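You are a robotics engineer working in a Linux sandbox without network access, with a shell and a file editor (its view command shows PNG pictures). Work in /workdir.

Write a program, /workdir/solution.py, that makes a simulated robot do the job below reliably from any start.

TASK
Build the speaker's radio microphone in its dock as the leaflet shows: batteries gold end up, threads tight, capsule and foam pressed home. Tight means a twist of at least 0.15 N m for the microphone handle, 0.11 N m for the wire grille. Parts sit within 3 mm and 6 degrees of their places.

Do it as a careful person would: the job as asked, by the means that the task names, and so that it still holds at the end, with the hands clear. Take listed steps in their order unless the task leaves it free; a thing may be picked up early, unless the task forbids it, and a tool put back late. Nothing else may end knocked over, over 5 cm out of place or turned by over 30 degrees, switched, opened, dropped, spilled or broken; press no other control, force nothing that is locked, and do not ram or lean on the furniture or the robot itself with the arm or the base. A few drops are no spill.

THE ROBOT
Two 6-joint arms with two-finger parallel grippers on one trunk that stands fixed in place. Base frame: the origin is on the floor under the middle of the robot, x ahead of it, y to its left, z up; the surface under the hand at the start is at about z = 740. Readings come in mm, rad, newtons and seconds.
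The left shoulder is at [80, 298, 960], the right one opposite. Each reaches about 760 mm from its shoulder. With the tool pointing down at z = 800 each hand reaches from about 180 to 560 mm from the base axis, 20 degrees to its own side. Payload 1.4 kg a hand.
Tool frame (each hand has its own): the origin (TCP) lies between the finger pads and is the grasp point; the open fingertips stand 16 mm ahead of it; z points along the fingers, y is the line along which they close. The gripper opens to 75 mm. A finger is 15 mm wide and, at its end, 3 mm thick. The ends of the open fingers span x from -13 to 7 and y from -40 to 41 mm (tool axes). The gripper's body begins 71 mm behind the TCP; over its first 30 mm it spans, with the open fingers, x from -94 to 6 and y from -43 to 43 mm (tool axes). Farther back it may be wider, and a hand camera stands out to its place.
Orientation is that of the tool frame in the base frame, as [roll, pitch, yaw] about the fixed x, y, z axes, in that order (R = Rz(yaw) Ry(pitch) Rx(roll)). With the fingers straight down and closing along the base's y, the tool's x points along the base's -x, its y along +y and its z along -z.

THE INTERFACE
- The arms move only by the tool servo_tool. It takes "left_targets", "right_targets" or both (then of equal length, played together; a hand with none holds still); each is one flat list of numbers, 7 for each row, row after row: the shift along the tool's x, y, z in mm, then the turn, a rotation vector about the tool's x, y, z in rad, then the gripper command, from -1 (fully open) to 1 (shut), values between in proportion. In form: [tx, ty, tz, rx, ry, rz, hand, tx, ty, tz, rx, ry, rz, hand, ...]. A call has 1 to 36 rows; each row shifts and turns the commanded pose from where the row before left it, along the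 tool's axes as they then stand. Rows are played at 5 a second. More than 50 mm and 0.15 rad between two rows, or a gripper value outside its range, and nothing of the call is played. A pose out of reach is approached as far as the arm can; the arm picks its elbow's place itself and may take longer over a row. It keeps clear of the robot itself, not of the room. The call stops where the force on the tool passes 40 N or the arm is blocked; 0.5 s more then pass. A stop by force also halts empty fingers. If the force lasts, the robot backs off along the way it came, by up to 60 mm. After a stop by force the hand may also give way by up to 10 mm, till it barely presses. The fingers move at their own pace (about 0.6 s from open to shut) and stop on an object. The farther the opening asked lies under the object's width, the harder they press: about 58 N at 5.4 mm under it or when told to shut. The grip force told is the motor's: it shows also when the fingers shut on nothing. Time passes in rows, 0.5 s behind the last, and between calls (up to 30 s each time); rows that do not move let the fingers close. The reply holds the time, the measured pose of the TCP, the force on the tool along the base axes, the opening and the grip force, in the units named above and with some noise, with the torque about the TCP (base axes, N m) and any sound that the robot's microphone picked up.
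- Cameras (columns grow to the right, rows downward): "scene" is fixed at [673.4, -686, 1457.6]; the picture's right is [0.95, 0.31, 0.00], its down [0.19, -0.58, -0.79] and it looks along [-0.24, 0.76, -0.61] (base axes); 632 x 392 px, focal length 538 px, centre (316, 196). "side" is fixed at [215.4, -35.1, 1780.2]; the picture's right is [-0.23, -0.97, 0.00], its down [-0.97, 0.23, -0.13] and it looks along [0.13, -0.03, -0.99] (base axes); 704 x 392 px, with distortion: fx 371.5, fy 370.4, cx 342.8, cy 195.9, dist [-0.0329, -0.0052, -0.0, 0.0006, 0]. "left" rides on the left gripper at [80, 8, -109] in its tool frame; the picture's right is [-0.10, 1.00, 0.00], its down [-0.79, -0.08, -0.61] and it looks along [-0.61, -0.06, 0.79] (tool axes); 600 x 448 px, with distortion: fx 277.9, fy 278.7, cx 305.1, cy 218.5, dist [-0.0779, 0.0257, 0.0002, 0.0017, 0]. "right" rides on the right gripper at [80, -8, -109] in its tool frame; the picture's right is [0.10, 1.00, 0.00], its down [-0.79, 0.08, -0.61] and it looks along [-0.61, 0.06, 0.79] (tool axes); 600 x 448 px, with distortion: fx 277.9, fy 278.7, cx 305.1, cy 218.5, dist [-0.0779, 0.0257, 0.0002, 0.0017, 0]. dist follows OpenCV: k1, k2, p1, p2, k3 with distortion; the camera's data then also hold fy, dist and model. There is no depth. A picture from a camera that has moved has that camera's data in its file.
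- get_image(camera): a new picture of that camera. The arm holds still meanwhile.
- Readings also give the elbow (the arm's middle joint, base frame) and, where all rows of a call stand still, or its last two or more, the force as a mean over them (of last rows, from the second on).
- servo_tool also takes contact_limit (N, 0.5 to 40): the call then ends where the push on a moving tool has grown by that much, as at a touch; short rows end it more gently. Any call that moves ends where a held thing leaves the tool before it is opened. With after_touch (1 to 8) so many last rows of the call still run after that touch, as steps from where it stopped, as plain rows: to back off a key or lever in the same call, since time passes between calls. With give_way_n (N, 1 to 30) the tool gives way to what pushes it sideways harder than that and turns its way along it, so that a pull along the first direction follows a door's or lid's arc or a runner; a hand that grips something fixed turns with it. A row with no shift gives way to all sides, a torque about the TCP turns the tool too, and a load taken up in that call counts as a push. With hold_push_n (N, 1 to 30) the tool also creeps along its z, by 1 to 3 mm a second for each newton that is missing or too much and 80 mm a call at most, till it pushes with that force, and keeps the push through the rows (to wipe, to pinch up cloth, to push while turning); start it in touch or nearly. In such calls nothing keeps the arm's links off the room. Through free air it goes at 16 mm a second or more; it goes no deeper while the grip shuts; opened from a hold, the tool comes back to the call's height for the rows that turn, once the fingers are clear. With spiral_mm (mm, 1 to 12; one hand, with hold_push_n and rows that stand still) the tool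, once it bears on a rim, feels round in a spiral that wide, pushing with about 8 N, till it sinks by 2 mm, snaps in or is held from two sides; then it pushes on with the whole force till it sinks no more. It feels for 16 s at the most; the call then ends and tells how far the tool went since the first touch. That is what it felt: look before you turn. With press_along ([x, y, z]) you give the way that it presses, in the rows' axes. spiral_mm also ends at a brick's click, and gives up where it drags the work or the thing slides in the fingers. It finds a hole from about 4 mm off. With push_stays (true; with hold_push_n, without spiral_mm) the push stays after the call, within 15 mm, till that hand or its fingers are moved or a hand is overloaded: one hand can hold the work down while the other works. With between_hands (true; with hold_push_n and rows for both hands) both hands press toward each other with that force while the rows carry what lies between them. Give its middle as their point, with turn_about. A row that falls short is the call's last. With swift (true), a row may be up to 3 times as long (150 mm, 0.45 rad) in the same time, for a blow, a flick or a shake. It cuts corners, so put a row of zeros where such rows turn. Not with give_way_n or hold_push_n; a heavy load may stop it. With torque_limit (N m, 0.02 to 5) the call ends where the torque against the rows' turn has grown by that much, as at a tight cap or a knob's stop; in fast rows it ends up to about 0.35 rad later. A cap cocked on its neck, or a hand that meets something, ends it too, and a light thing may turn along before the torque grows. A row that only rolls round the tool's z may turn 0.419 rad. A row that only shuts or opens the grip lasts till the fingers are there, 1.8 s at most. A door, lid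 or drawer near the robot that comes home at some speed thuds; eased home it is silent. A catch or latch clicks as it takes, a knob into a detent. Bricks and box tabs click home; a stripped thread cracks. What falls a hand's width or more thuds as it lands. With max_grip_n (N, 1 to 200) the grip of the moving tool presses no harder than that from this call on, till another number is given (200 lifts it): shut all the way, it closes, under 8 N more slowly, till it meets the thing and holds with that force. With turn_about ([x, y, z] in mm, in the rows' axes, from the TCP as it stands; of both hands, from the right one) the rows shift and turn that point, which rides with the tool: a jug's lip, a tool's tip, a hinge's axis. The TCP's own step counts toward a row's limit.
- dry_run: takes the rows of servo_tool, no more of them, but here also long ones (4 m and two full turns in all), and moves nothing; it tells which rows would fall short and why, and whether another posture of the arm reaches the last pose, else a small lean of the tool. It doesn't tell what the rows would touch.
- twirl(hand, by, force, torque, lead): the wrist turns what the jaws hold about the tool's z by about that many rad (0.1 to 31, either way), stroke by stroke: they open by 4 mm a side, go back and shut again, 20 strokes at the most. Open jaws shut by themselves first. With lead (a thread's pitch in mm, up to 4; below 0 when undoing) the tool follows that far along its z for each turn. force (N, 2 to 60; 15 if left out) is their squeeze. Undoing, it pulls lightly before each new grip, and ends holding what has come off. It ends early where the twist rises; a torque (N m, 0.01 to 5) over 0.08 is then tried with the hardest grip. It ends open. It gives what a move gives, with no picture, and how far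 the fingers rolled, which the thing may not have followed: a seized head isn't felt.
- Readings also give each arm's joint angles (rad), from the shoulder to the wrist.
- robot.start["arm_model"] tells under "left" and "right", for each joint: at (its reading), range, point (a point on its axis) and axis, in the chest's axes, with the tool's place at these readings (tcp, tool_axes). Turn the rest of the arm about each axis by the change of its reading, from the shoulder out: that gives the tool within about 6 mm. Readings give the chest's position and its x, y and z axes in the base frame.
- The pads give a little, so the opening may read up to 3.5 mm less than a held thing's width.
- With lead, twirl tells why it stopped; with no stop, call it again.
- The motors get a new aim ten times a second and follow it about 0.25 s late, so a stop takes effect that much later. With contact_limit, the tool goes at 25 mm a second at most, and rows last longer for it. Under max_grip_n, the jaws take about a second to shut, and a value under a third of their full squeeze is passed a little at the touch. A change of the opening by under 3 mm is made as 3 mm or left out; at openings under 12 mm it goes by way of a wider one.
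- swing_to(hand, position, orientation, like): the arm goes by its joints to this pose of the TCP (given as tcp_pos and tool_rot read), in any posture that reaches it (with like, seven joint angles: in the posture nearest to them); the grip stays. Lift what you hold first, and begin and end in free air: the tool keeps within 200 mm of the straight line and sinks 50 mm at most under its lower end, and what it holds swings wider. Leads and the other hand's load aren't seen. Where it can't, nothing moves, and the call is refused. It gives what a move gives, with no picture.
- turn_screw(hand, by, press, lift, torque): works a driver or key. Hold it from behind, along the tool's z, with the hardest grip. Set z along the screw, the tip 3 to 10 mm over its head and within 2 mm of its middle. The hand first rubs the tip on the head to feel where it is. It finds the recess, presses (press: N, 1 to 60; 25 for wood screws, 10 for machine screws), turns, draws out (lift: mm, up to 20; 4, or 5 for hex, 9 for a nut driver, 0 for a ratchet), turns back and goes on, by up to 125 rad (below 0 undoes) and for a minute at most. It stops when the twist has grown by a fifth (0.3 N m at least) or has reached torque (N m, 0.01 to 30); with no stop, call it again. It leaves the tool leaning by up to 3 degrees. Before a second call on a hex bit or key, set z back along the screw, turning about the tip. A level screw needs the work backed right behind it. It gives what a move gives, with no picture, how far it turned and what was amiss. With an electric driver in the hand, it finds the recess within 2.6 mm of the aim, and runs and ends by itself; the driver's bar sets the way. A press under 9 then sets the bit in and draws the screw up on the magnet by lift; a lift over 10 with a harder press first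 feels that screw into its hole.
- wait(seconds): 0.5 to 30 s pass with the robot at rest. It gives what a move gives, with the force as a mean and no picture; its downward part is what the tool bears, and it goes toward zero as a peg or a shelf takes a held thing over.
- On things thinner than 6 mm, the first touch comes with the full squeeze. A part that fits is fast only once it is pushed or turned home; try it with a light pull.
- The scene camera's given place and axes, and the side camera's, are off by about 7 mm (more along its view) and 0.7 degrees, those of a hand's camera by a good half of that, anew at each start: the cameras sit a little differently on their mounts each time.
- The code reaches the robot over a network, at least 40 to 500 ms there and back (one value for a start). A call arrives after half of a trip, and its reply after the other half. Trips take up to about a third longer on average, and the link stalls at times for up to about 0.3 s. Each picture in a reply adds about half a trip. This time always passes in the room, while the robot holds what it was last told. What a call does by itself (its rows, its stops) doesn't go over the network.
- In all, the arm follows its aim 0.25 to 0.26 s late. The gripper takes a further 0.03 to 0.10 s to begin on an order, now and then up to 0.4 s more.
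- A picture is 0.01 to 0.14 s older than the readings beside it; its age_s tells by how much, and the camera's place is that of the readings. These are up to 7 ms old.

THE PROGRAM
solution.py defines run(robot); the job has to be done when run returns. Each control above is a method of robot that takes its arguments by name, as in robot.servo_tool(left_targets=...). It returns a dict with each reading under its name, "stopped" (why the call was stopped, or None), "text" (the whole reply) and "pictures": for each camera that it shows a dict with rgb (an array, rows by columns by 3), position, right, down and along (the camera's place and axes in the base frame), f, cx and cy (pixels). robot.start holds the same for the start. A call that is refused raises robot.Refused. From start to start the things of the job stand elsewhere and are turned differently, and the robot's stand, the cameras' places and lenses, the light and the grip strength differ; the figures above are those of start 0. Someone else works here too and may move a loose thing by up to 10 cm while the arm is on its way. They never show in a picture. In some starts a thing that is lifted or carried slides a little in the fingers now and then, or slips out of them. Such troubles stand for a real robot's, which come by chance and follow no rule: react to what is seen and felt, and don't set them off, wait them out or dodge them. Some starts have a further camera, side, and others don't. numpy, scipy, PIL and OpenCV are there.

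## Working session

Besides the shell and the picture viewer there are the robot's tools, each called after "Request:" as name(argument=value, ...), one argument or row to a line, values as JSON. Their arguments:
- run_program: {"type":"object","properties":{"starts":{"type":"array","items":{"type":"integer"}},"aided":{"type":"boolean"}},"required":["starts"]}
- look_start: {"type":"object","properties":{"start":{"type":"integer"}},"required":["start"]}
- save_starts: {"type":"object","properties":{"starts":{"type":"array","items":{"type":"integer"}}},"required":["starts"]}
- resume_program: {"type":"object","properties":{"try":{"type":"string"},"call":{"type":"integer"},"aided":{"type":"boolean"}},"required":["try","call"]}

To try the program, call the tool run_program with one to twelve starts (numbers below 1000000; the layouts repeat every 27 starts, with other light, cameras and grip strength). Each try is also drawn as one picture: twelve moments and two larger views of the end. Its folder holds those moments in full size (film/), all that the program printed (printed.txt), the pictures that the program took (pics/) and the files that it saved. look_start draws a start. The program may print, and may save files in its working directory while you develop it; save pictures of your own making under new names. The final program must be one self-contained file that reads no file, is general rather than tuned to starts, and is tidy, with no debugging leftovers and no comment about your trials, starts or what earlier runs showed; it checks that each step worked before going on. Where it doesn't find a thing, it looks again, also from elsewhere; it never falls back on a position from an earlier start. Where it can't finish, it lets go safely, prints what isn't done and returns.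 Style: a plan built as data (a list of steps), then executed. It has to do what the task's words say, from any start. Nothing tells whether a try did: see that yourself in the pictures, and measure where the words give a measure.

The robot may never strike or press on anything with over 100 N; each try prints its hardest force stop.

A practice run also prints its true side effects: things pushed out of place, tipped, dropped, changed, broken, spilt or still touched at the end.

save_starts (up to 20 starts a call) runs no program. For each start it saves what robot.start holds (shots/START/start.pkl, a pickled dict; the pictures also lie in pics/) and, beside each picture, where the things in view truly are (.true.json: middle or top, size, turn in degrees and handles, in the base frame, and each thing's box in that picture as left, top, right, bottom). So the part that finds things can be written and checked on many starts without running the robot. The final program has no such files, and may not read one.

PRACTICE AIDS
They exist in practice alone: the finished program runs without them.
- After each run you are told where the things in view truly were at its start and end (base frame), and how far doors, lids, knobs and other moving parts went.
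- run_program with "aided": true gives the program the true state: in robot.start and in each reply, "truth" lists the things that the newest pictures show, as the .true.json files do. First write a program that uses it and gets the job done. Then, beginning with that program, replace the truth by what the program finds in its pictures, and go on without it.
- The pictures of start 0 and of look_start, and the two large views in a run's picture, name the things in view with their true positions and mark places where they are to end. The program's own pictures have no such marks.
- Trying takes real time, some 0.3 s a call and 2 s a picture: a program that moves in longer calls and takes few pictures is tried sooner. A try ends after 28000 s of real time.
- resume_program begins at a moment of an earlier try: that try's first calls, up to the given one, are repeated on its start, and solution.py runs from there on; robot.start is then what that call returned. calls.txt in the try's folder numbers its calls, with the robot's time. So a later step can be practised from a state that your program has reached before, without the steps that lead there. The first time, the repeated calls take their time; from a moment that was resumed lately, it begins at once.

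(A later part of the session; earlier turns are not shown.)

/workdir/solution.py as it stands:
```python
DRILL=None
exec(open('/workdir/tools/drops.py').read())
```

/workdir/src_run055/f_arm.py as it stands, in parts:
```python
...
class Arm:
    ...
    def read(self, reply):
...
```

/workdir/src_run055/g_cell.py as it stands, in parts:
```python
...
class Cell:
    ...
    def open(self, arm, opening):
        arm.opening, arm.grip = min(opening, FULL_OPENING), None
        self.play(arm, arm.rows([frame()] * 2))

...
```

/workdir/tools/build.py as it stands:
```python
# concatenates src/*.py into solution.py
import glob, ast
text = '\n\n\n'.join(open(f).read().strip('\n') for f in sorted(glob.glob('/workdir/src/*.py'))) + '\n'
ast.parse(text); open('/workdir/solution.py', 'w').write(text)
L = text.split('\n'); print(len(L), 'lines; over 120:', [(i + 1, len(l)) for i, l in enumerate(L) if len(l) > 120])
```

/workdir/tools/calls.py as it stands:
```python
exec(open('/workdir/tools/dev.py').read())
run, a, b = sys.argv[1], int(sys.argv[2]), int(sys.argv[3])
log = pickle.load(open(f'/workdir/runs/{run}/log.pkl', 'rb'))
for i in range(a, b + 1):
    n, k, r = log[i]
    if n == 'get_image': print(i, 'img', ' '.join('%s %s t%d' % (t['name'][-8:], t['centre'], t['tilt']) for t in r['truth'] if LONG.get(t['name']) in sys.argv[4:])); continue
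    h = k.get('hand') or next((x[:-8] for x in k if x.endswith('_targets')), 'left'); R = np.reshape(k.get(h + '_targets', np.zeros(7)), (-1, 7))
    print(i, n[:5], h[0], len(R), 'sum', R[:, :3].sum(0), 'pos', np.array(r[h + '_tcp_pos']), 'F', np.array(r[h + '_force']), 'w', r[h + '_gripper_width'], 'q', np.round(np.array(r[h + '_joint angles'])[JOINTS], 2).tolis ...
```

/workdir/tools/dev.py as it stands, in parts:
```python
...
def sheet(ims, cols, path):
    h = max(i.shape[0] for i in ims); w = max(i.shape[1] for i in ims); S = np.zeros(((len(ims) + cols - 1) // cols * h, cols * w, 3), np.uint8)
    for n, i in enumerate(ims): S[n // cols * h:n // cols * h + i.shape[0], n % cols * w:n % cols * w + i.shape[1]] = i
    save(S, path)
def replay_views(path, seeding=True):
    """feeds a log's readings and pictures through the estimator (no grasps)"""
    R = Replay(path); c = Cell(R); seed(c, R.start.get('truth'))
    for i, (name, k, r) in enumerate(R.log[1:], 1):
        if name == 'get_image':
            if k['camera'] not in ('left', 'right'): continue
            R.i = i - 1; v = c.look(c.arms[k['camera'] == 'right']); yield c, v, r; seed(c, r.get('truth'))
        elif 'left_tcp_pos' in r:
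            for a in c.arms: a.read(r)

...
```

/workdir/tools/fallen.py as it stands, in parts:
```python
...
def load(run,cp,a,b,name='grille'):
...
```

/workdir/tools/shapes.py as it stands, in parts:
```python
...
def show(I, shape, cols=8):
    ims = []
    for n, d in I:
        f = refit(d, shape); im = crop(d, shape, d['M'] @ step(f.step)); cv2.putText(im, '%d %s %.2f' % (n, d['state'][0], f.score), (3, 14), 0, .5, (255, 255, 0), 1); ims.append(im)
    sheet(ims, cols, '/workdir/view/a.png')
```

Request:
run_program(
  starts=[140,141,142,145,146,149],
  aided=true,
)

```text
start 140: the program ran to its end; ended at 1280 s after 540 calls; force stops 0; side effects: none; picture: runs/055_start140/film.png
truly, at the start (base frame, mm): microphone dock middle [400.0, -102.0, 755.0], turned 90.0 degrees; battery barrel middle [321.0, 184.0, 778.0], turned 43.0 degrees; slim battery middle [603.0, 69.0, 765.0], turned 13.0 degrees; slim battery middle [479.0, 49.0, 765.0], turned 160.0 degrees; six-sided ring middle [545.0, 180.0, 744.0], turned 138.0 degrees; channel ring middle [601.0, -130.0, 744.0], turned 60.0 degrees; microphone handle middle [573.0, -63.0, 760.0], turned 55.0 degrees; microphone capsule middle [549.0, 58.0, 751.0], turned -102.0 degrees; wire grille middle [547.0, -209.0, 766.0], turned -123.0 degrees; foam windscreen middle [559.0, -335.0, 763.0], turned 13.0 degrees; pizza box left side middle [315.0, 491.0, 741.0], turned to 0.0 degrees (shut 90.0, open 0.0); pizza box left front ear middle [315.0, 374.0, 741.0], turned to -0.0 degrees (shut 90.0, open 0.0); folded blue t-shirt middle [389.0, -587.0, 769.0], turned -89.0 degrees; folded blue t-shirt middle [385.0, -585.0, 749.0], turned -91.0 degrees; pizza box middle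 [426.0, 491.0, 741.0], turned 0.0 degrees; pizza box left back ear middle [315.0, 607.0, 741.0], turned to 0.0 degrees (shut 90.0, open 0.0)
truly, at the end (base frame, mm): microphone dock middle [328.0, -98.0, 755.0], turned 104.0 degrees; battery barrel middle [374.0, 253.0, 778.0], turned 61.0 degrees; slim battery middle [325.0, -369.0, 765.0], turned -175.0 degrees; slim battery middle [479.0, 49.0, 765.0], turned 160.0 degrees; six-sided ring middle [545.0, 180.0, 744.0], turned 138.0 degrees; channel ring middle [601.0, -130.0, 744.0], turned 60.0 degrees; microphone handle middle [568.0, -72.0, 760.0], turned 57.0 degrees; microphone capsule middle [466.0, 253.0, 751.0], turned -180.0 degrees; wire grille middle [392.0, -293.0, 765.0], turned 23.0 degrees; foam windscreen middle [559.0, -335.0, 763.0], turned 13.0 degrees; pizza box inner wall middle [426.0, 318.0, 742.0], turned to -0.0 degrees (shut 90.0, open 0.0); pizza box wall top middle [426.0, 346.0, 742.0], turned to -0.0 degrees (shut 90.0, open 0.0); pizza box front wall middle [426.0, 374.0, 742.0], turned to 0.0 degrees (shut 90.0, open 0.0); pizza box right front ear middle [538.0, 374.0, 742.0], turned to -0.0 degrees (shut 90.0, open 0.0); cell holder middle [398.0, 63.0, 753.0], turned -90.0 degrees; pizza box left front ear middle [315.0, 374.0, 742.0], turned to -0.0 degrees (shut 90.0, open 0.0)
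truly, parts that move: pizza box left side turns from 90 (shut) to 0 (open) degrees: 0 at the start, 0 to 0 on the way, -0 at the end; pizza box left front ear turns from 90 (shut) to 0 (open) degrees: -0 at the start, -0 to -0 on the way, -0 at the end; pizza box left back ear turns from 90 (shut) to 0 (open) degrees: 0 at the start, 0 to 0 on the way, -0 at the end; pizza box front wall turns from 90 (shut) to 0 (open) degrees: -0 at the start, -0 to -0 on the way, 0 at the end; pizza box wall top turns from 90 (shut) to 0 (open) degrees: -0 at the start, -0 to -0 on the way, -0 at the end; pizza box inner wall turns from 90 (shut) to 0 (open) degrees: 0 at the start, 0 to 0 on the way, -0 at the end; pizza box right front ear turns from 90 (shut) to 0 (open) degrees: -0 at the start, -0 to -0 on the way, -0 at the end

start 141: the program ran to its end; ended at 896 s after 399 calls; force stops 0; side effects: none; picture: runs/055_start141/film.png
truly, at the start (base frame, mm): microphone dock middle [397.0, -2.0, 755.0], turned 151.0 degrees; battery barrel middle [365.0, 113.0, 778.0], turned -23.0 degrees; slim battery middle [693.0, 106.0, 765.0], turned 99.0 degrees; slim battery middle [563.0, 242.0, 765.0], turned -175.0 degrees; six-sided ring middle [540.0, -128.0, 744.0], turned -12.0 degrees; channel ring middle [608.0, -28.0, 744.0], turned -2.0 degrees; microphone handle middle [563.0, 149.0, 760.0], turned 142.0 degrees; microphone capsule middle [363.0, -134.0, 751.0], turned 5.0 degrees; wire grille middle [542.0, 1.0, 766.0], turned 167.0 degrees; foam windscreen middle [385.0, -228.0, 763.0], turned 7.0 degrees; cell holder middle [448.0, 163.0, 753.0], turned -90.0 degrees; capsule holder middle [448.0, -122.0, 748.0], turned -90.0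 degrees; pizza box inner wall middle [476.0, 418.0, 741.0], turned to 0.0 degrees (shut 90.0, open 0.0); pizza box left front ear middle [365.0, 474.0, 741.0], turned to -0.0 degrees (shut 90.0, open 0.0); pizza box wall top middle [476.0, 446.0, 741.0], turned to -0.0 degrees (shut 90.0, open 0.0); pizza box front wall middle [476.0, 474.0, 741.0], turned to -0.0 degrees (shut 90.0, open 0.0)
truly, at the end (base frame, mm): microphone dock middle [393.0, 319.0, 755.0], turned -59.0 degrees; battery barrel middle [484.0, 2.0, 778.0], turned 149.0 degrees; slim battery middle [693.0, 106.0, 765.0], turned 99.0 degrees; slim battery middle [563.0, 242.0, 765.0], turned -175.0 degrees; six-sided ring middle [540.0, -128.0, 744.0], turned -12.0 degrees; channel ring middle [364.0, -12.0, 744.0], turned 120.0 degrees; microphone handle middle [563.0, 149.0, 760.0], turned 142.0 degrees; microphone capsule middle [363.0, -134.0, 751.0], turned 5.0 degrees; wire grille middle [718.0, 8.0, 766.0], turned 167.0 degrees; foam windscreen middle [366.0, -198.0, 763.0], turned 41.0 degrees; capsule holder middle [448.0, -122.0, 748.0], turned -90.0 degrees; folded blue t-shirt middle [435.0, -485.0, 749.0], turned -91.0 degrees; folded blue t-shirt middle [439.0, -487.0, 769.0], turned -89.0 degrees; cell holder middle [448.0, 163.0, 753.0], turned -90.0 degrees
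truly, parts that move: pizza box inner wall turns from 90 (shut) to 0 (open) degrees: 0 at the start, 0 to 0 on the way, 0 at the end; pizza box left front ear turns from 90 (shut) to 0 (open) degrees: -0 at the start, -0 to -0 on the way, -0 at the end; pizza box wall top turns from 90 (shut) to 0 (open) degrees: -0 at the start, -0 to -0 on the way, -0 at the end; pizza box front wall turns from 90 (shut) to 0 (open) degrees: -0 at the start, -0 to -0 on the way, -0 at the end; pizza box right front ear turns from 90 (shut) to 0 (open) degrees: -0 at the start, -0 to -0 on the way, -0 at the end; pizza box left side turns from 90 (shut) to 0 (open) degrees: 0 at the start, 0 to 0 on the way, 0 at the end; pizza box left back ear turns from 90 (shut) to 0 (open) degrees: 0 at the start, 0 to 0 on the way, 0 at the end

start 142: the program ran to its end; ended at 687 s after 405 calls; force stops 0; side effects: none; picture: runs/055_start142/film.png
truly, at the start (base frame, mm): microphone dock middle [401.0, -74.0, 755.0], turned -92.0 degrees; battery barrel middle [449.0, 33.0, 778.0], turned -130.0 degrees; slim battery middle [486.0, -16.0, 765.0], turned 171.0 degrees; slim battery middle [513.0, -109.0, 765.0], turned 180.0 degrees; six-sided ring middle [266.0, 21.0, 744.0], turned 37.0 degrees; channel ring middle [580.0, -123.0, 744.0], turned -76.0 degrees; microphone handle middle [512.0, 143.0, 760.0], turned 10.0 degrees; microphone capsule middle [250.0, -95.0, 751.0], turned -87.0 degrees; wire grille middle [274.0, -296.0, 766.0], turned 137.0 degrees; foam windscreen middle [484.0, -220.0, 763.0], turned 45.0 degrees; pizza box left front ear middle [265.0, 424.0, 741.0], turned to -0.0 degrees (shut 90.0, open 0.0); pizza box front wall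 middle [376.0, 424.0, 741.0], turned to -0.0 degrees (shut 90.0, open 0.0); pizza box wall top middle [376.0, 396.0, 741.0], turned to -0.0 degrees (shut 90.0, open 0.0); pizza box left side middle [265.0, 541.0, 741.0], turned to 0.0 degrees (shut 90.0, open 0.0); pizza box inner wall middle [376.0, 368.0, 741.0], turned to 0.0 degrees (shut 90.0, open 0.0); capsule holder middle [348.0, -172.0, 748.0], turned -90.0 degrees
truly, at the end (base frame, mm): microphone dock middle [394.0, -285.0, 755.0], turned -106.0 degrees; battery barrel middle [449.0, 33.0, 778.0], turned -130.0 degrees; slim battery middle [443.0, -136.0, 765.0], turned 34.0 degrees; slim battery middle [513.0, -109.0, 765.0], turned 180.0 degrees; six-sided ring middle [266.0, 21.0, 744.0], turned 37.0 degrees; channel ring middle [580.0, -123.0, 744.0], turned -76.0 degrees; microphone handle middle [512.0, 143.0, 760.0], turned 10.0 degrees; microphone capsule middle [291.0, -73.0, 752.0], turned 0.0 degrees; wire grille middle [397.0, -64.0, 766.0], turned 59.0 degrees; foam windscreen middle [253.0, -156.0, 763.0], turned 63.0 degrees; capsule holder middle [348.0, -172.0, 748.0], turned -90.0 degrees; pizza box left side middle [265.0, 541.0, 741.0], turned to 0.0 degrees (shut 90.0, open 0.0); pizza box left front ear middle [265.0, 424.0, 741.0], turned to -0.0 degrees (shut 90.0, open 0.0); cell holder middle [348.0, 113.0, 753.0], turned -90.0 degrees; pizza box middle [376.0, 541.0, 741.0], turned 0.0 degrees; pizza box front wall middle [376.0, 424.0, 741.0], turned to -0.0 degrees (shut 90.0, open 0.0)
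truly, parts that move: pizza box left front ear turns from 90 (shut) to 0 (open) degrees: -0 at the start, -0 to -0 on the way, -0 at the end; pizza box front wall turns from 90 (shut) to 0 (open) degrees: -0 at the start, -0 to -0 on the way, -0 at the end; pizza box wall top turns from 90 (shut) to 0 (open) degrees: -0 at the start, -0 to -0 on the way, -0 at the end; pizza box left side turns from 90 (shut) to 0 (open) degrees: 0 at the start, 0 to 0 on the way, 0 at the end; pizza box inner wall turns from 90 (shut) to 0 (open) degrees: 0 at the start, 0 to 0 on the way, 0 at the end; pizza box right front ear turns from 90 (shut) to 0 (open) degrees: -0 at the start, -0 to -0 on the way, -0 at the end; pizza box left back ear turns from 90 (shut) to 0 (open) degrees: 0 at the start, 0 to 0 on the way, 0 at the end

start 145: the program ran to its end; ended at 1171 s after 571 calls; force stops 0; side effects: none; picture: runs/055_start145/film.png
truly, at the start (base frame, mm): microphone dock middle [425.0, 305.0, 755.0], turned 173.0 degrees; battery barrel middle [205.0, 133.0, 778.0], turned 121.0 degrees; slim battery middle [350.0, 70.0, 765.0], turned -169.0 degrees; slim battery middle [248.0, -79.0, 765.0], turned 34.0 degrees; six-sided ring middle [449.0, 149.0, 744.0], turned 70.0 degrees; channel ring middle [339.0, 22.0, 744.0], turned -4.0 degrees; microphone handle middle [410.0, -97.0, 760.0], turned 178.0 degrees; microphone capsule middle [232.0, -34.0, 751.0], turned 65.0 degrees; wire grille middle [461.0, -20.0, 766.0], turned -146.0 degrees; foam windscreen middle [271.0, -176.0, 763.0], turned 86.0 degrees; folded blue t-shirt middle [289.0, -437.0, 769.0], turned -89.0 degrees; folded blue t-shirt middle [285.0, -435.0, 749.0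], turned -91.0 degrees; cell holder middle [298.0, 213.0, 753.0], turned -90.0 degrees; pizza box inner wall middle [326.0, 468.0, 741.0], turned to 0.0 degrees (shut 90.0, open 0.0); pizza box wall top middle [326.0, 496.0, 741.0], turned to -0.0 degrees (shut 90.0, open 0.0); pizza box front wall middle [326.0, 524.0, 741.0], turned to -0.0 degrees (shut 90.0, open 0.0)
truly, at the end (base frame, mm): microphone dock middle [425.0, 305.0, 755.0], turned 173.0 degrees; battery barrel middle [205.0, 133.0, 778.0], turned 121.0 degrees; slim battery middle [241.0, 33.0, 765.0], turned 114.0 degrees; slim battery middle [248.0, -79.0, 765.0], turned 34.0 degrees; six-sided ring middle [449.0, 149.0, 744.0], turned 70.0 degrees; channel ring middle [336.0, 22.0, 744.0], turned -1.0 degrees; microphone handle middle [240.0, 395.0, 792.0], turned -11.0 degrees; microphone capsule middle [190.0, -121.0, 57.0], turned 174.0 degrees; wire grille middle [297.0, -82.0, 779.0], turned 85.0 degrees; foam windscreen middle [271.0, -176.0, 763.0], turned 86.0 degrees; pizza box inner wall middle [326.0, 468.0, 741.0], turned to 0.0 degrees (shut 90.0, open 0.0); pizza box wall top middle [326.0, 496.0, 741.0], turned to -0.0 degrees (shut 90.0, open 0.0); pizza box left front ear middle [215.0, 524.0, 741.0], turned to -0.0 degrees (shut 90.0, open 0.0); pizza box front wall middle [326.0, 524.0, 741.0], turned to -0.0 degrees (shut 90.0, open 0.0); cell holder middle [298.0, 213.0, 753.0], turned -90.0 degrees; folded blue t-shirt middle [289.0, -437.0, 769.0], turned -89.0 degrees
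truly, parts that move: pizza box inner wall turns from 90 (shut) to 0 (open) degrees: 0 at the start, 0 to 0 on the way, 0 at the end; pizza box wall top turns from 90 (shut) to 0 (open) degrees: -0 at the start, -0 to -0 on the way, -0 at the end; pizza box front wall turns from 90 (shut) to 0 (open) degrees: -0 at the start, -0 to -0 on the way, -0 at the end; pizza box right front ear turns from 90 (shut) to 0 (open) degrees: -0 at the start, -0 to -0 on the way, -0 at the end; pizza box left front ear turns from 90 (shut) to 0 (open) degrees: -0 at the start, -0 to -0 on the way, -0 at the end; pizza box left side turns from 90 (shut) to 0 (open) degrees: 0 at the start, 0 to 0 on the way, 0 at the end; pizza box right side turns from 90 (shut) to 0 (open) degrees: 0 at the start, 0 to 0 on the way, 0 at the end

start 146: the program ran to its end; ended at 2148 s after 820 calls; force stops 0; side effects: none; picture: runs/055_start146/film.png
truly, at the start (base frame, mm): microphone dock middle [527.0, 61.0, 755.0], turned 102.0 degrees; battery barrel middle [471.0, 237.0, 778.0], turned 107.0 degrees; slim battery middle [313.0, 234.0, 765.0], turned 42.0 degrees; slim battery middle [312.0, 175.0, 765.0], turned -11.0 degrees; six-sided ring middle [492.0, 329.0, 744.0], turned -27.0 degrees; channel ring middle [575.0, -56.0, 744.0], turned -11.0 degrees; microphone handle middle [354.0, 59.0, 760.0], turned -26.0 degrees; microphone capsule middle [638.0, -224.0, 751.0], turned -116.0 degrees; wire grille middle [480.0, -125.0, 766.0], turned 127.0 degrees; foam windscreen middle [615.0, -132.0, 763.0], turned -90.0 degrees; folded blue t-shirt middle [389.0, -437.0, 769.0], turned -89.0 degrees; folded blue t-shirt middle [385.0, -435.0, 749.0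], turned -91.0 degrees; cell holder middle [398.0, 213.0, 753.0], turned -90.0 degrees; pizza box inner wall middle [426.0, 468.0, 741.0], turned to 0.0 degrees (shut 90.0, open 0.0); pizza box wall top middle [426.0, 496.0, 741.0], turned to -0.0 degrees (shut 90.0, open 0.0); pizza box left front ear middle [315.0, 524.0, 741.0], turned to -0.0 degrees (shut 90.0, open 0.0)
truly, at the end (base frame, mm): microphone dock middle [320.0, -188.0, 755.0], turned -150.0 degrees; battery barrel middle [471.0, 237.0, 778.0], turned 107.0 degrees; slim battery middle [313.0, 234.0, 765.0], turned 42.0 degrees; slim battery middle [484.0, 22.0, 765.0], turned -23.0 degrees; six-sided ring middle [484.0, -121.0, 744.0], turned 179.0 degrees; channel ring middle [575.0, -56.0, 744.0], turned -11.0 degrees; microphone handle middle [354.0, 59.0, 760.0], turned -26.0 degrees; microphone capsule middle [638.0, -224.0, 751.0], turned -116.0 degrees; wire grille middle [490.0, -213.0, 766.0], turned 163.0 degrees; foam windscreen middle [766.0, -114.0, 763.0], turned -78.0 degrees; capsule holder middle [397.0, -72.0, 748.0], turned -90.0 degrees; pizza box left front ear middle [315.0, 524.0, 741.0], turned to -0.0 degrees (shut 90.0, open 0.0); pizza box left side middle [315.0, 641.0, 741.0], turned to 0.0 degrees (shut 90.0, open 0.0); cell holder middle [398.0, 213.0, 753.0], turned -90.0 degrees; pizza box wall top middle [426.0, 496.0, 741.0], turned to -0.0 degrees (shut 90.0, open 0.0); pizza box inner wall middle [426.0, 468.0, 741.0], turned to 0.0 degrees (shut 90.0, open 0.0)
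truly, parts that move: pizza box inner wall turns from 90 (shut) to 0 (open) degrees: 0 at the start, 0 to 0 on the way, 0 at the end; pizza box wall top turns from 90 (shut) to 0 (open) degrees: -0 at the start, -0 to -0 on the way, -0 at the end; pizza box left front ear turns from 90 (shut) to 0 (open) degrees: -0 at the start, -0 to -0 on the way, -0 at the end; pizza box front wall turns from 90 (shut) to 0 (open) degrees: -0 at the start, -0 to -0 on the way, -0 at the end; pizza box left side turns from 90 (shut) to 0 (open) degrees: 0 at the start, 0 to 0 on the way, 0 at the end; pizza box right front ear turns from 90 (shut) to 0 (open) degrees: -0 at the start, -0 to -0 on the way, -0 at the end; pizza box right side turns from 90 (shut) to 0 (open) degrees: 0 at the start, 0 to 0 on the way, 0 at the end

start 149: the program ran to its end; ended at 1107 s after 590 calls; force stops 0; side effects: none; picture: runs/055_start149/film.png
truly, at the start (base frame, mm): microphone dock middle [428.0, 79.0, 755.0], turned -97.0 degrees; battery barrel middle [264.0, 299.0, 778.0], turned -68.0 degrees; slim battery middle [328.0, 88.0, 765.0], turned 150.0 degrees; slim battery middle [520.0, 209.0, 765.0], turned 127.0 degrees; six-sided ring middle [568.0, 48.0, 744.0], turned 33.0 degrees; channel ring middle [444.0, 208.0, 744.0], turned 21.0 degrees; microphone handle middle [253.0, 205.0, 760.0], turned -56.0 degrees; microphone capsule middle [253.0, 78.0, 751.0], turned 48.0 degrees; wire grille middle [538.0, -42.0, 766.0], turned 152.0 degrees; foam windscreen middle [364.0, -127.0, 763.0], turned 67.0 degrees; capsule holder middle [348.0, -22.0, 748.0], turned -90.0 degrees; cell holder middle [348.0, 263.0, 753.0], turned -90.0 degrees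; folded blue t-shirt middle [339.0, -387.0, 769.0], turned -89.0 degrees; folded blue t-shirt middle [335.0, -385.0, 749.0], turned -91.0 degrees; pizza box inner wall middle [376.0, 518.0, 741.0], turned to 0.0 degrees (shut 90.0, open 0.0); pizza box wall top middle [376.0, 546.0, 741.0], turned to -0.0 degrees (shut 90.0, open 0.0)
truly, at the end (base frame, mm): microphone dock middle [311.0, 404.0, 755.0], turned -90.0 degrees; battery barrel middle [264.0, 299.0, 778.0], turned -68.0 degrees; slim battery middle [328.0, 88.0, 765.0], turned 150.0 degrees; slim battery middle [520.0, 209.0, 765.0], turned 127.0 degrees; six-sided ring middle [453.0, 171.0, 744.0], turned -45.0 degrees; channel ring middle [413.0, 76.0, 744.0], turned 2.0 degrees; microphone handle middle [253.0, 205.0, 760.0], turned -56.0 degrees; microphone capsule middle [261.0, -58.0, 752.0], turned 1.0 degrees; wire grille middle [467.0, 307.0, 766.0], turned -156.0 degrees; foam windscreen middle [364.0, -127.0, 763.0], turned 67.0 degrees; cell holder middle [348.0, 263.0, 753.0], turned -90.0 degrees; capsule holder middle [353.0, -33.0, 748.0], turned -80.0 degrees; leaflet middle [736.0, 197.0, 873.0], turned -92.0 degrees; folded blue t-shirt middle [339.0, -387.0, 769.0], turned -89.0 degrees; folded blue t-shirt middle [335.0, -385.0, 749.0], turned -91.0 degrees; pizza box inner wall middle [376.0, 518.0, 741.0], turned to 0.0 degrees (shut 90.0, open 0.0)
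truly, parts that move: pizza box inner wall turns from 90 (shut) to 0 (open) degrees: 0 at the start, 0 to 0 on the way, 0 at the end; pizza box wall top turns from 90 (shut) to 0 (open) degrees: -0 at the start, -0 to -0 on the way, -0 at the end; pizza box left front ear turns from 90 (shut) to 0 (open) degrees: -0 at the start, -0 to -0 on the way, -0 at the end; pizza box front wall turns from 90 (shut) to 0 (open) degrees: -0 at the start, -0 to -0 on the way, -0 at the end; pizza box left side turns from 90 (shut) to 0 (open) degrees: 0 at the start, 0 to 0 on the way, 0 at the end; pizza box right front ear turns from 90 (shut) to 0 (open) degrees: -0 at the start, -0 to -0 on the way, -0 at the end; pizza box right side turns from 90 (shut) to 0 (open) degrees: 0 at the start, 0 to 0 on the way, 0 at the end
```

```bash
cd /workdir; for r in runs/055_*; do echo $r; grep -h "CYCLE\|Traceback" $r/out.txt | cut -c7-260; done
```

```text
runs/055_start140
[50] grille d329 h240 | r1 rec15/9s  | true [442, -105, 766] t159 err [ 1. -0. -0.] t157
[75] grille d95 h97 | r*16 l6 rec16/9s  | true [399, -171, 766] t159 err [-1.  0. -0.] t160
[125] grille d0 hNone | <the grille had to be pushed clear> rec13/12s r*22 <the grille is not where it should be> rec13/12s <the grille had to be pushed clear> rec15/8s <the grille had to be pushed clear> rec13/8s  | true [392, -293, 765] t120 err [ 1.  
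[215] barrel d161 h150 | l1 rec54/83s  | true [402, 259, 759] t88 err [-3.  2. -1.] t90
[280] barrel d81 h157 | l*19 l*10 <the left arm was stopped: stopped in row 4 (left hand): the > rec9/10s <the barrel had to be pushed clear> rec7/6s l*10 <the left arm was stopped: stopped in row 5 (left hand): the > rec9/6s l*15 l1 rec9/5s  | true [359
[390] barrel d0 hNone | l1 OK | true [374, 253, 778] t0 err [-0.  1.  1.] t0
[407] battery d129 h104 | l4 rec9/1s  | true [573, 30, 765] t0 err [1. 1. 0.] t0
[426] battery d92 h103 | l4 rec10/3s  | true [523, 24, 747] t90 err [ 1. -0. -0.] t90
[446] battery d0 hNone | r*11 r1 OK | true [325, -369, 765] t0 err [-0. -0.  0.] t0
[482] capsule d87 h109 | l10 rec9/2s  | true [555, 56, 752] t90 err [-0.  1. -1.] t90
[505] capsule d23 h56 | l10 rec9/1s  | true [560, 54, 752] t90 err [ 0.  1. -1.] t90
[522] capsule d0 hNone | l11 OK | true [466, 253, 751] t90 err [0. 2. 0.] t90
runs/055_start141
[50] grille d104 h111 | l2 rec59/26s  | true [718, 8, 766] t0 err [-2. -3.  0.] t0
[120] grille d243 hNone | <no hand can take the grille> rec7/1s <no hand can take the grille> rec7/1s <no hand can take the grille> rec7/1s <no hand can take the grille> rec7/1s  | true [718, 8, 766] t0 err [-2. -2. -0.] t0
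[148] grille d0 hNone | <no hand can take the grille> rec7/1s <no hand can take the grille> rec7/1s <no hand can take the grille> rec7/1s <no hand can take the grille> rec7/1s  | true [718, 8, 766] t0 err [-2. -2. -0.] t0
[176] barrel d150 h145 | l1 rec9/7s  | true [307, 187, 758] t91 err [-0.  1.  0.] t90
[195] barrel d128 h121 | l*10 l1 rec9/8s  | true [388, 49, 778] t0 err [-1. -1.  0.] t0
[233] barrel d0 hNone | l1 OK | true [484, 2, 778] t0 err [-1. -1.  0.] t0
[250] channel d113 h90 | r*14 l3 rec9/1s  | true [391, 43, 744] t0 err [-1.  1. -0.] t0
[287] channel d15 h44 | l3 <the channel ring is not where it should be> rec7/1s l3 rec9/1s  | true [371, 108, 744] t0 err [-1.  1. -0.] t0
[317] channel d0 hNone | l3 OK | true [364, -12, 744] t0 err [-1. -0. -0.] t0
[334] foam d96 h110 | l6 rec10/1s  | true [387, -227, 763] t0 err [-3. -1.  1.] t0
[354] foam d120 h119 | l6 rec10/2s  | true [405, -208, 763] t0 err [-2.  0.  1.] t0
[376] foam d0 hNone | l6 OK | true [366, -198, 763] t0 err [-2.  0.  1.] t0
runs/055_start142
[48] grille d314 hNone | r1 OK | true [351, -41, 766] t0 err [0. 1. 0.] t0
[71] grille d224 h172 | r1 rec23/13s  | true [471, -149, 764] t78 err [ 1.  1. -0.] t75
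[104] grille d0 hNone | l*19 r6 OK | true [397, -64, 766] t0 err [0. 1. 0.] t0
[155] capsule d17 h56 | r5 rec9/1s  | true [251, -93, 752] t90 err [-0.  0. -0.] t90
[172] capsule d79 h83 | r10 rec9/1s  | true [266, -43, 752] t90 err [ 0. -1. -0.] t90
[193] capsule d0 hNone | r4 OK | true [291, -73, 752] t90 err [-1.  0. -0.] t90
[211] battery d107 h115 | r1 rec9/2s  | true [447, -48, 747] t90 err [ 1.  1. -0.] t90
[234] battery d30 h85 | r*24 r*11 r1 rec41/10s  | true [251, -159, 765] t0 err [-0.  1.  0.] t0
[321] battery d0 hNone | r1 OK | true [443, -136, 765] t0 err [-0.  0.  0.] t0
[342] foam d108 h156 | r1 rec9/2s  | true [480, -277, 763] t0 err [ 1. -0.  1.] t0
[366] foam d53 h76 | r1 rec9/2s  | true [483, -277, 763] t0 err [1. 0. 1.] t0
[385] foam d0 hNone | r2 OK | true [253, -156, 763] t0 err [-1.  0.  1.] t0
runs/055_start145
[33] grille d35 h85 | l1 rec16/8s  | true [456, -16, 766] t0 err [-1.  0.  0.] t0
[62] grille d180 h151 | l1 rec60/39s  | true [346, -51, 766] t159 err [-2. -0.  0.] t158
[133] grille d0 hNone | r*19 <the grille is not where it should be> rec131/85s l23 OK | true [297, -82, 779] t83 err [-2. -1. -1.] t82
[313] capsule d47 hNone | UNKNOWN  | true [190, -121, 57] t90 MISSING
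[313] battery d136 h102 | l17 rec9/2s  | true [326, 96, 747] t90 err [-1.  3.  0.] t90
[332] battery d289 h120 | l17 rec38/22s  | true [335, 252, 747] t90 err [0. 1. 0.] t90
[380] battery d0 hNone | <the battery had to be pushed clear> rec7/4s l*13 l1 <the left arm was stopped: stopped in row 11 (left hand): the> rec9/3s r*29 l*11 l1 OK | true [241, 33, 765] t0 err [-3.  2.  0.] t0
[486] handle d61 h79 | r*12 l3 rec10/4s  | true [407, -152, 760] t89 err [-3.  1. -1.] t90
[524] handle d99 h125 | l8 rec10/3s  | true [405, -171, 760] t89 err [-2. -0. -1.] t90
[550] handle d0 hNone | l3 OK | true [240, 395, 792] t0 err [0. 2. 1.] t0
runs/055_start146
[52] grille d103 h120 | r1 rec15/11s  | true [597, -98, 764] t78 err [ 1.  2. -1.] t76
[79] grille d225 h206 | r7 <the right arm was stopped: stopped in row 4 (right hand): th> rec23/11s r*15 r5 rec77/38s  | true [693, -198, 766] t140 err [ 1.  3. -1.] t142
[216] grille d0 hNone | r*43 <something is in the way of the right hand> rec15/12s r*24 r6 <the right arm was stopped: stopped in row 4 (right hand): th> rec23/17s r2 <the grille is not where it should be> rec21/13s r*27 r6 OK | true [490, -213, 766] t0 
[394] battery d66 h106 | r1 rec57/18s  | true [311, 171, 765] t0 err [-4.  1.  0.] t0
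[464] battery d36 h82 | r1 rec45/14s  | true [309, 168, 765] t0 err [-4.  1.  0.] t0
[519] battery d0 hNone | r2 OK | true [484, 22, 765] t0 err [-2.  4.  0.] t0
[537] foam d119 hNone | <no hand can take the foam> rec14/1s <no hand can take the foam> rec15/1s <no hand can take the foam> rec17/1s <no hand can take the foam> rec14/1s  | true [766, -114, 763] t0 err [0. 5. 1.] t0
[597] foam d82 hNone | <no hand can take the foam> rec15/1s <no hand can take the foam> rec13/1s <no hand can take the foam> rec13/1s <no hand can take the foam> rec15/1s  | true [766, -114, 763] t0 err [1. 5. 1.] t0
[653] foam d0 hNone | <no hand can take the foam> rec13/1s <no hand can take the foam> rec13/1s <no hand can take the foam> rec13/1s <no hand can take the foam> rec13/1s  | true [766, -114, 763] t0 err [1. 5. 1.] t0
[705] six-sid d120 h128 | l*11 r1 rec9/1s  | true [319, -54, 744] t0 err [-1.  0.  0.] t0
[747] six-sid d71 h85 | r1 <the six-sided ring is not where it should be> rec7/1s r1 <the right arm was stopped: stopped in row 4 (right hand): th> rec11/1s r1 rec9/1s  | true [324, -5, 744] t0 err [-2.  1.  0.] t0
[799] six-sid d0 hNone | r1 OK | true [484, -121, 744] t0 err [-1.  2.  0.] t0
runs/055_start149
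[51] grille d24 h73 | l5 rec16/7s  | true [535, -41, 766] t0 err [ 2. -0.  0.] t0
[76] grille d74 h94 | r*8 l1 rec71/32s  | true [216, 8, 766] t140 err [-0. -1. -0.] t141
[182] grille d0 hNone | r*18 <the grille is not where it should be> rec22/14s r*24 l6 OK | true [465, 302, 766] t0 err [ 1. -0.  0.] t0
[282] channel d265 h174 | l3 rec15/3s  | true [378, 345, 758] t47 err [ 1. -0. -0.] t47
[309] channel d25 h79 | l8 rec47/8s  | true [379, 339, 758] t52 err [ 1. -0.  1.] t52
[366] channel d0 hNone | l11 <the channel ring is not where it should be> rec7/1s l3 OK | true [413, 76, 744] t0 err [ 1. -1.  0.] t0
[412] capsule d116 h112 | l*18 l6 rec22/9s  | true [343, 3, 756] t113 err [-0.  0.  0.] t113
[465] capsule d283 h121 | l8 rec9/2s  | true [453, 267, 752] t90 err [ 0.  0. -0.] t90
[486] capsule d0 hNone | l4 OK | true [261, -58, 752] t90 err [ 0. -1. -0.] t90
[504] six-sid d45 h59 | l*12 l1 rec10/1s  | true [456, -23, 744] t0 err [ 0. -1.  0.] t0
[542] six-sid d87 h87 | l1 rec9/1s  | true [453, -11, 744] t0 err [ 2. -1.  0.] t0
[569] six-sid d0 hNone | l1 OK | true [453, 171, 744] t0 err [ 1. -1.  0.] t0
```

```bash
cd /workdir && cat > /tmp/t4.py <<'E'
import pickle,sys
run,names=sys.argv[1],sys.argv[2].split(',')
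log=pickle.load(open(f'/workdir/runs/{run}/log.pkl','rb')); last={}
for i,(n,k,r) in enumerate(log[:int(sys.argv[3])]):
    for t in r.get('truth') or []:
        if any(x in t['name'] for x in names) and 'holder' not in t['name']:
            c=t['centre']; p=last.get(t['name'])
            if p is None or max(abs(a-b) for a,b in zip(c,p))>8:
                last[t['name']]=c; print(i,t['name'][-8:],c,t['tilt'], r.get('right_tcp_pos'), r.get('heard') or '')
E
python3 /tmp/t4.py 055_start145 capsule,grille 315; sed -n '/CYCLE \[62\]/,/CYCLE \[133\]/p' runs/055_start145/out.txt | grep -v checkpoint | cut -c1-150
```

```text
0  capsule [232.0, -34.0, 751.0] 90 [299.6, -401.9, 960.6] 
0 e grille [461.0, -20.0, 766.0] 0 [299.6, -401.9, 960.6] 
70 e grille [455.0, -17.0, 823.0] 0 [211.8, -485.9, 1011.2] 
72 e grille [306.0, 10.0, 771.0] 48 [211.7, -485.9, 1011.2] thud
73 e grille [346.0, -51.0, 766.0] 159 [211.7, -485.9, 1011.2] 
142 e grille [345.0, -50.0, 813.0] 159 [340.2, -48.5, 827.9] 
144 e grille [299.0, -87.0, 819.0] 86 [303.0, -97.6, 827.3] 
146 e grille [298.0, -86.0, 786.0] 85 [301.5, -96.5, 794.3] 
154  capsule [211.0, -27.0, 752.0] 90 [303.3, -94.7, 787.6] 
154 e grille [271.0, -30.0, 765.0] 117 [303.3, -94.7, 787.6] 
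155  capsule [103.0, -96.0, 152.0] 107 [303.7, -95.4, 834.3] thud
155 e grille [304.0, -39.0, 765.0] 118 [303.7, -95.4, 834.3] thud
156  capsule [129.0, -116.0, 101.0] 107 None 
157  capsule [190.0, -121.0, 57.0] 90 [303.9, -95.4, 834.4] 
301 e grille [304.0, -38.0, 810.0] 118 [212.9, -486.5, 1009.3] 
303 e grille [303.0, -37.0, 827.0] 118 [212.9, -486.5, 1009.4] 
304 e grille [295.0, -82.0, 817.0] 86 [212.9, -486.6, 1009.6] 
306 e grille [296.0, -81.0, 785.0] 85 [212.9, -486.6, 1009.6] 
CYCLE [62] grille d180 h151 | l1 rec60/39s  | true [346, -51, 766] t159 err [-2. -0.  0.] t158
  pick grille right cost 19.0 opening 67 direct False
  [135] r w67.0 grille:0.53/215/1.0 est [350.6 -53.5 765.8] t157.5 y-33 | [346.0, -51.0, 766.0] t159 y176.0 z[730.0, 802.0]
  [138] r w67.0 grille:0.66/277/1.0 est [350.2 -53.7 765.8] t157.0 y-30 | [346.0, -51.0, 766.0] t159 y176.0 z[730.0, 802.0]
  [143] r w47.0 grille:0.47/263/1.0 est [350.6 -52.8 812.6] t157.0 y-30 | [345.0, -50.0, 813.0] t159 y175.0 z[778.0, 849.0]
  [145] r w47.0 grille:0.38/262/1.0 est [304.  -89.6 818.7] t83.4 y70 | [299.0, -87.0, 819.0] t86 y-128.0 z[783.0, 855.0]
  [151] r w47.0 grille:0.53/261/1.0 dock:0.83/76/0.4 est [304.  -87.4 783. ] t82.6 y71 | [300.0, -85.0, 783.0] t85 y-128.0 z[747.0, 820.0]
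  [159] r w63.0 grille:0.06/251/1.0 est [303.3 -87.8 777.9] t82.8 y71 | [304.0, -39.0, 765.0] t118 y-154.0 z[726.0, 803.0]
setback the grille is not where it should be
  [160] review at [array([303.3, -87.8, 777.9])]
  [290] survey: 45 views, missing ['capsule']
  pick grille left cost 23.0 opening 67 direct True
  [293] l w67.0 grille:0.47/188/1.0 est [311.5 -45.  764.9] t115.7 y50 | [304.0, -39.0, 765.0] t118 y-154.0 z[726.0, 803.0]
  [298] l w67.0 grille:0.52/236/1.0 est [311.4 -45.3 764.9] t115.8 y50 | [304.0, -39.0, 765.0] t118 y-154.0 z[726.0, 803.0]
  [302] l w47.5 grille:0.47/229/1.0 est [310.5 -44.2 809.8] t115.8 y50 | [304.0, -38.0, 810.0] t118 y-154.0 z[771.0, 848.0]
  [305] l w47.5 grille:0.63/229/1.0 est [302.2 -88.  817.5] t83.6 y-126 | [295.0, -82.0, 817.0] t86 y97.0 z[790.0, 844.0]
  [308] l w47.5 grille:0.48/228/1.0 dock:None est [303.  -88.1 782. ] t82.9 y-124 | [296.0, -82.0, 781.0] t85 y95.0 z[754.0, 809.0]
  [313] l w63.5 grille:0.66/190/1.0 est [303.3 -88.4 777.9] t82.0 y-120 | [297.0, -82.0, 779.0] t83 y85.0 z[749.0, 808.0]
CYCLE [133] grille d0 hNone | r*19 <the grille is not where it should be> rec131/85s l23 OK | true [297, -82, 779] t83 err [-2. -1. -1.] t82
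```

```bash
cd /workdir && python3 tools/calls.py 055_start145 144 157 grille | cut -c1-230; rm -f view/a.png; cat > /tmp/t5.py <<'E'
exec(open('/workdir/tools/dev.py').read())
log=pickle.load(open('/workdir/runs/055_start145/log.pkl','rb')); ims=[]
for i in (143,145,151,156,305,308):
    for j in (i,i-1,i+1):
        if log[j][0]=='get_image':
            im=(255*(log[j][2]['pictures'][log[j][1]['camera']]['rgb']/255.)**.7).astype(np.uint8).copy(); cv2.putText(im,str(j),(5,20),0,.7,(255,255,0),2); ims.append(im); break
sheet(ims,3,'/workdir/view/a.png')
E
python3 /tmp/t5.py; for r in runs/055_*; do grep -h -B3 "setback the grille is not where" $r/out.txt | cut -c1-150; done
```

```text
144 servo r 31 sum [46.7 64.7 37.6] pos [303.  -97.6 827.3] F [0.7 0.  0. ] w 47.0 q [0.5, 0.46, 1.92, 0.98, 0.96, -1.92] 
145 img e grille [299.0, -87.0, 819.0] t86
146 servo r 2 sum [18.8 -1.8 26.3] pos [301.5 -96.5 794.3] F [-0.1 -0.4  0.3] w 47.0 q [0.5, 0.54, 1.96, 0.87, 0.96, -1.91] 
147 servo r 1 sum [ 2.3 -0.4  3.1] pos [301.5 -96.9 789.1] F [ 0.6  0.  -0.5] w 47.0 q [0.5, 0.55, 1.97, 0.85, 0.95, -1.9] 
148 servo r 1 sum [-4.4 -5.  -7.1] pos [302.5 -95.8 790.8] F [ 0.4  0.2 -0.3] w 47.0 q [0.5, 0.55, 1.97, 0.85, 0.95, -1.91] 
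149 img e grille [300.0, -85.0, 783.0] t85
150 wait l 1 sum [0. 0. 0.] pos [ 204.1  487.9 1012.9] F [-0.2  0.9  0.3] w 75.0 q [-0.89, 0.03, 1.66, 1.44, 1.63, 0.06] 
151 img e grille [300.0, -85.0, 783.0] t85
152 servo r 4 sum [10.6  5.5 13.2] pos [303.2 -94.5 787.4] F [-0.4 -0.6  3. ] w 47.0 q [0.5, 0.55, 1.98, 0.83, 0.95, -1.91] 
153 servo r 1 sum [-3.3 -1.9 -3.5] pos [303.5 -95.  787.7] F [-0.7 -0.9  0.3] w 47.0 q [0.5, 0.55, 1.98, 0.83, 0.95, -1.92] 
154 servo r 1 sum [0. 0. 0.] pos [303.3 -94.7 787.6] F [-0.5  0.1  0.7] w 63.0 q [0.5, 0.55, 1.98, 0.83, 0.95, -1.91] 
155 servo r 4 sum [-33.4  -5.8 -46.4] pos [303.7 -95.4 834.3] F [ 0.1 -0.4 -0.9] w 63.0 q [0.5, 0.44, 1.92, 1.0, 0.95, -1.92] 
156 img e grille [304.0, -39.0, 765.0] t118
157 wait l 1 sum [0. 0. 0.] pos [ 204.1  487.9 1013. ] F [-0.4 -0.1 -0.4] w 75.0 q [-0.89, 0.03, 1.66, 1.44, 1.63, 0.06] 
  [153] r w46.1 grille:0.52/119/0.9 est [ 400.2 -212.8  814.9] t84.3 y-36 | [399.0, -218.0, 815.0] t84 y168.0 z[778.0, 852.0]
  [156] r w46.1 grille:0.58/119/0.9 dock:0.93/153/0.3 est [ 399.1 -215.   781.3] t83.5 y-39 | [397.0, -220.0, 781.0] t83 y169.0 z[744.0, 819.0]
  [164] r w63.4 grille:0.02/93/1.0 est [ 399.9 -215.3  777.9] t83.3 y-39 | [404.0, -271.0, 766.0] t159 y39.0 z[730.0, 801.0]
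setback the grille is not where it should be
  [145] r w47.0 grille:0.38/262/1.0 est [304.  -89.6 818.7] t83.4 y70 | [299.0, -87.0, 819.0] t86 y-128.0 z[783.0, 855.0]
  [151] r w47.0 grille:0.53/261/1.0 dock:0.83/76/0.4 est [304.  -87.4 783. ] t82.6 y71 | [300.0, -85.0, 783.0] t85 y-128.0 z[747.0, 820.0]
  [159] r w63.0 grille:0.06/251/1.0 est [303.3 -87.8 777.9] t82.8 y71 | [304.0, -39.0, 765.0] t118 y-154.0 z[726.0, 803.0]
setback the grille is not where it should be
  [307] r w47.2 grille:0.41/151/1.0 est [ 485.3 -165.7  804.2] t0.3 y15 | [495.0, -155.0, 806.0] t65 y67.0 z[765.0, 846.0]
  [310] r w47.2 grille:0.39/151/1.0 dock:None est [ 484.  -167.4  770.8] t0.0 y15 | [493.0, -156.0, 772.0] t66 y66.0 z[732.0, 812.0]
  [318] r w63.2 grille:0.00/128/1.0 est [ 483.9 -167.   766. ] t0.0 y15 | [557.0, -170.0, 766.0] t140 y108.0 z[727.0, 804.0]
setback the grille is not where it should be
  [195] r w47.5 grille:0.58/266/1.0 est [345.5 -19.  818.8] t82.6 y110 | [344.0, -24.0, 818.0] t80 y119.0 z[782.0, 855.0]
  [200] r w47.5 grille:0.52/265/1.0 dock:0.70/82/0.5 est [345.7 -19.  781. ] t82.6 y110 | [345.0, -24.0, 781.0] t80 y118.0 z[744.0, 817.0]
  [208] r w63.4 grille:0.05/231/1.0 est [346.6 -19.3 777.8] t82.6 y110 | [361.0, 23.0, 766.0] t159 y164.0 z[730.0, 802.0]
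setback the grille is not where it should be
```

View /workdir/view/a.png

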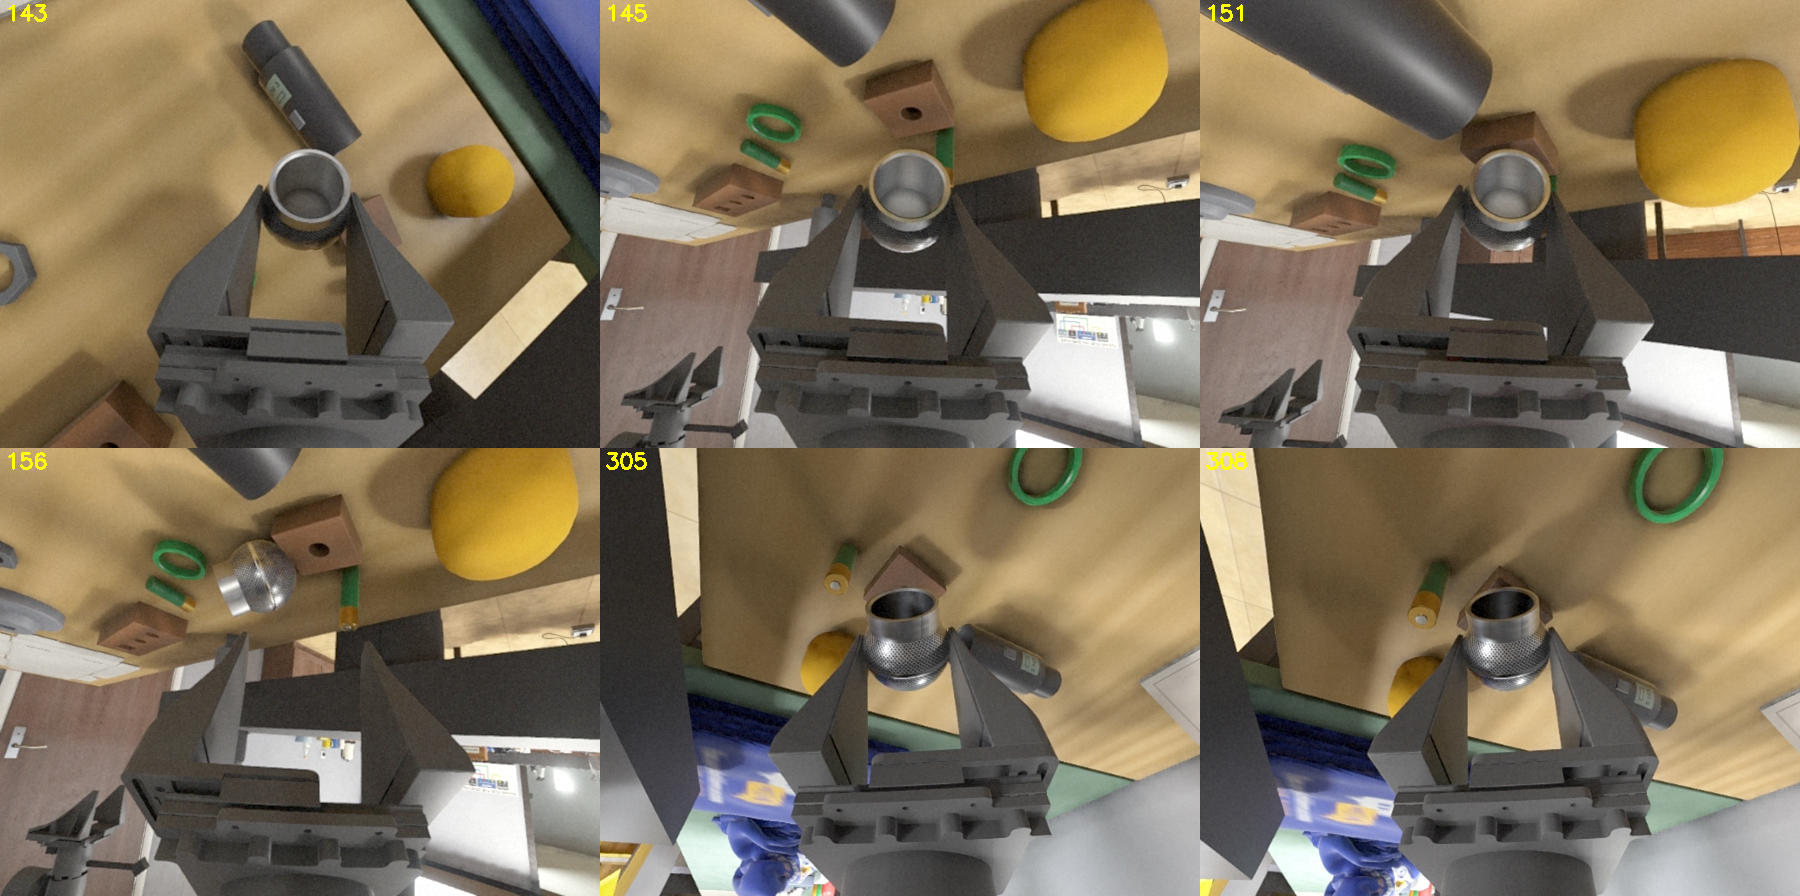

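```bash
cd /workdir && python3 tools/build.py; wc -l solution.py; python3 -c "import ast;ast.parse(open('solution.py').read())"; awk 'length>120' solution.py | wc -l; grep -n "open(\|print(\|truth\|start [0-9]\|trial" solution.py
```

```text
2251 lines; over 120: []
2250 solution.py
0
995:    def open(self, arm, opening):
1868:        self.open(arm, arm.grip.width + spare if arm.grip else arm.opening)
1930:            self.open(arm, arm.width + 14)
2104:            self.open(arm, opening)
2199:            print(f'Setback: {trouble}.')
2246:        print('Not done: ' + ', '.join(undone) + '.' if undone else 'The microphone is built.')
```

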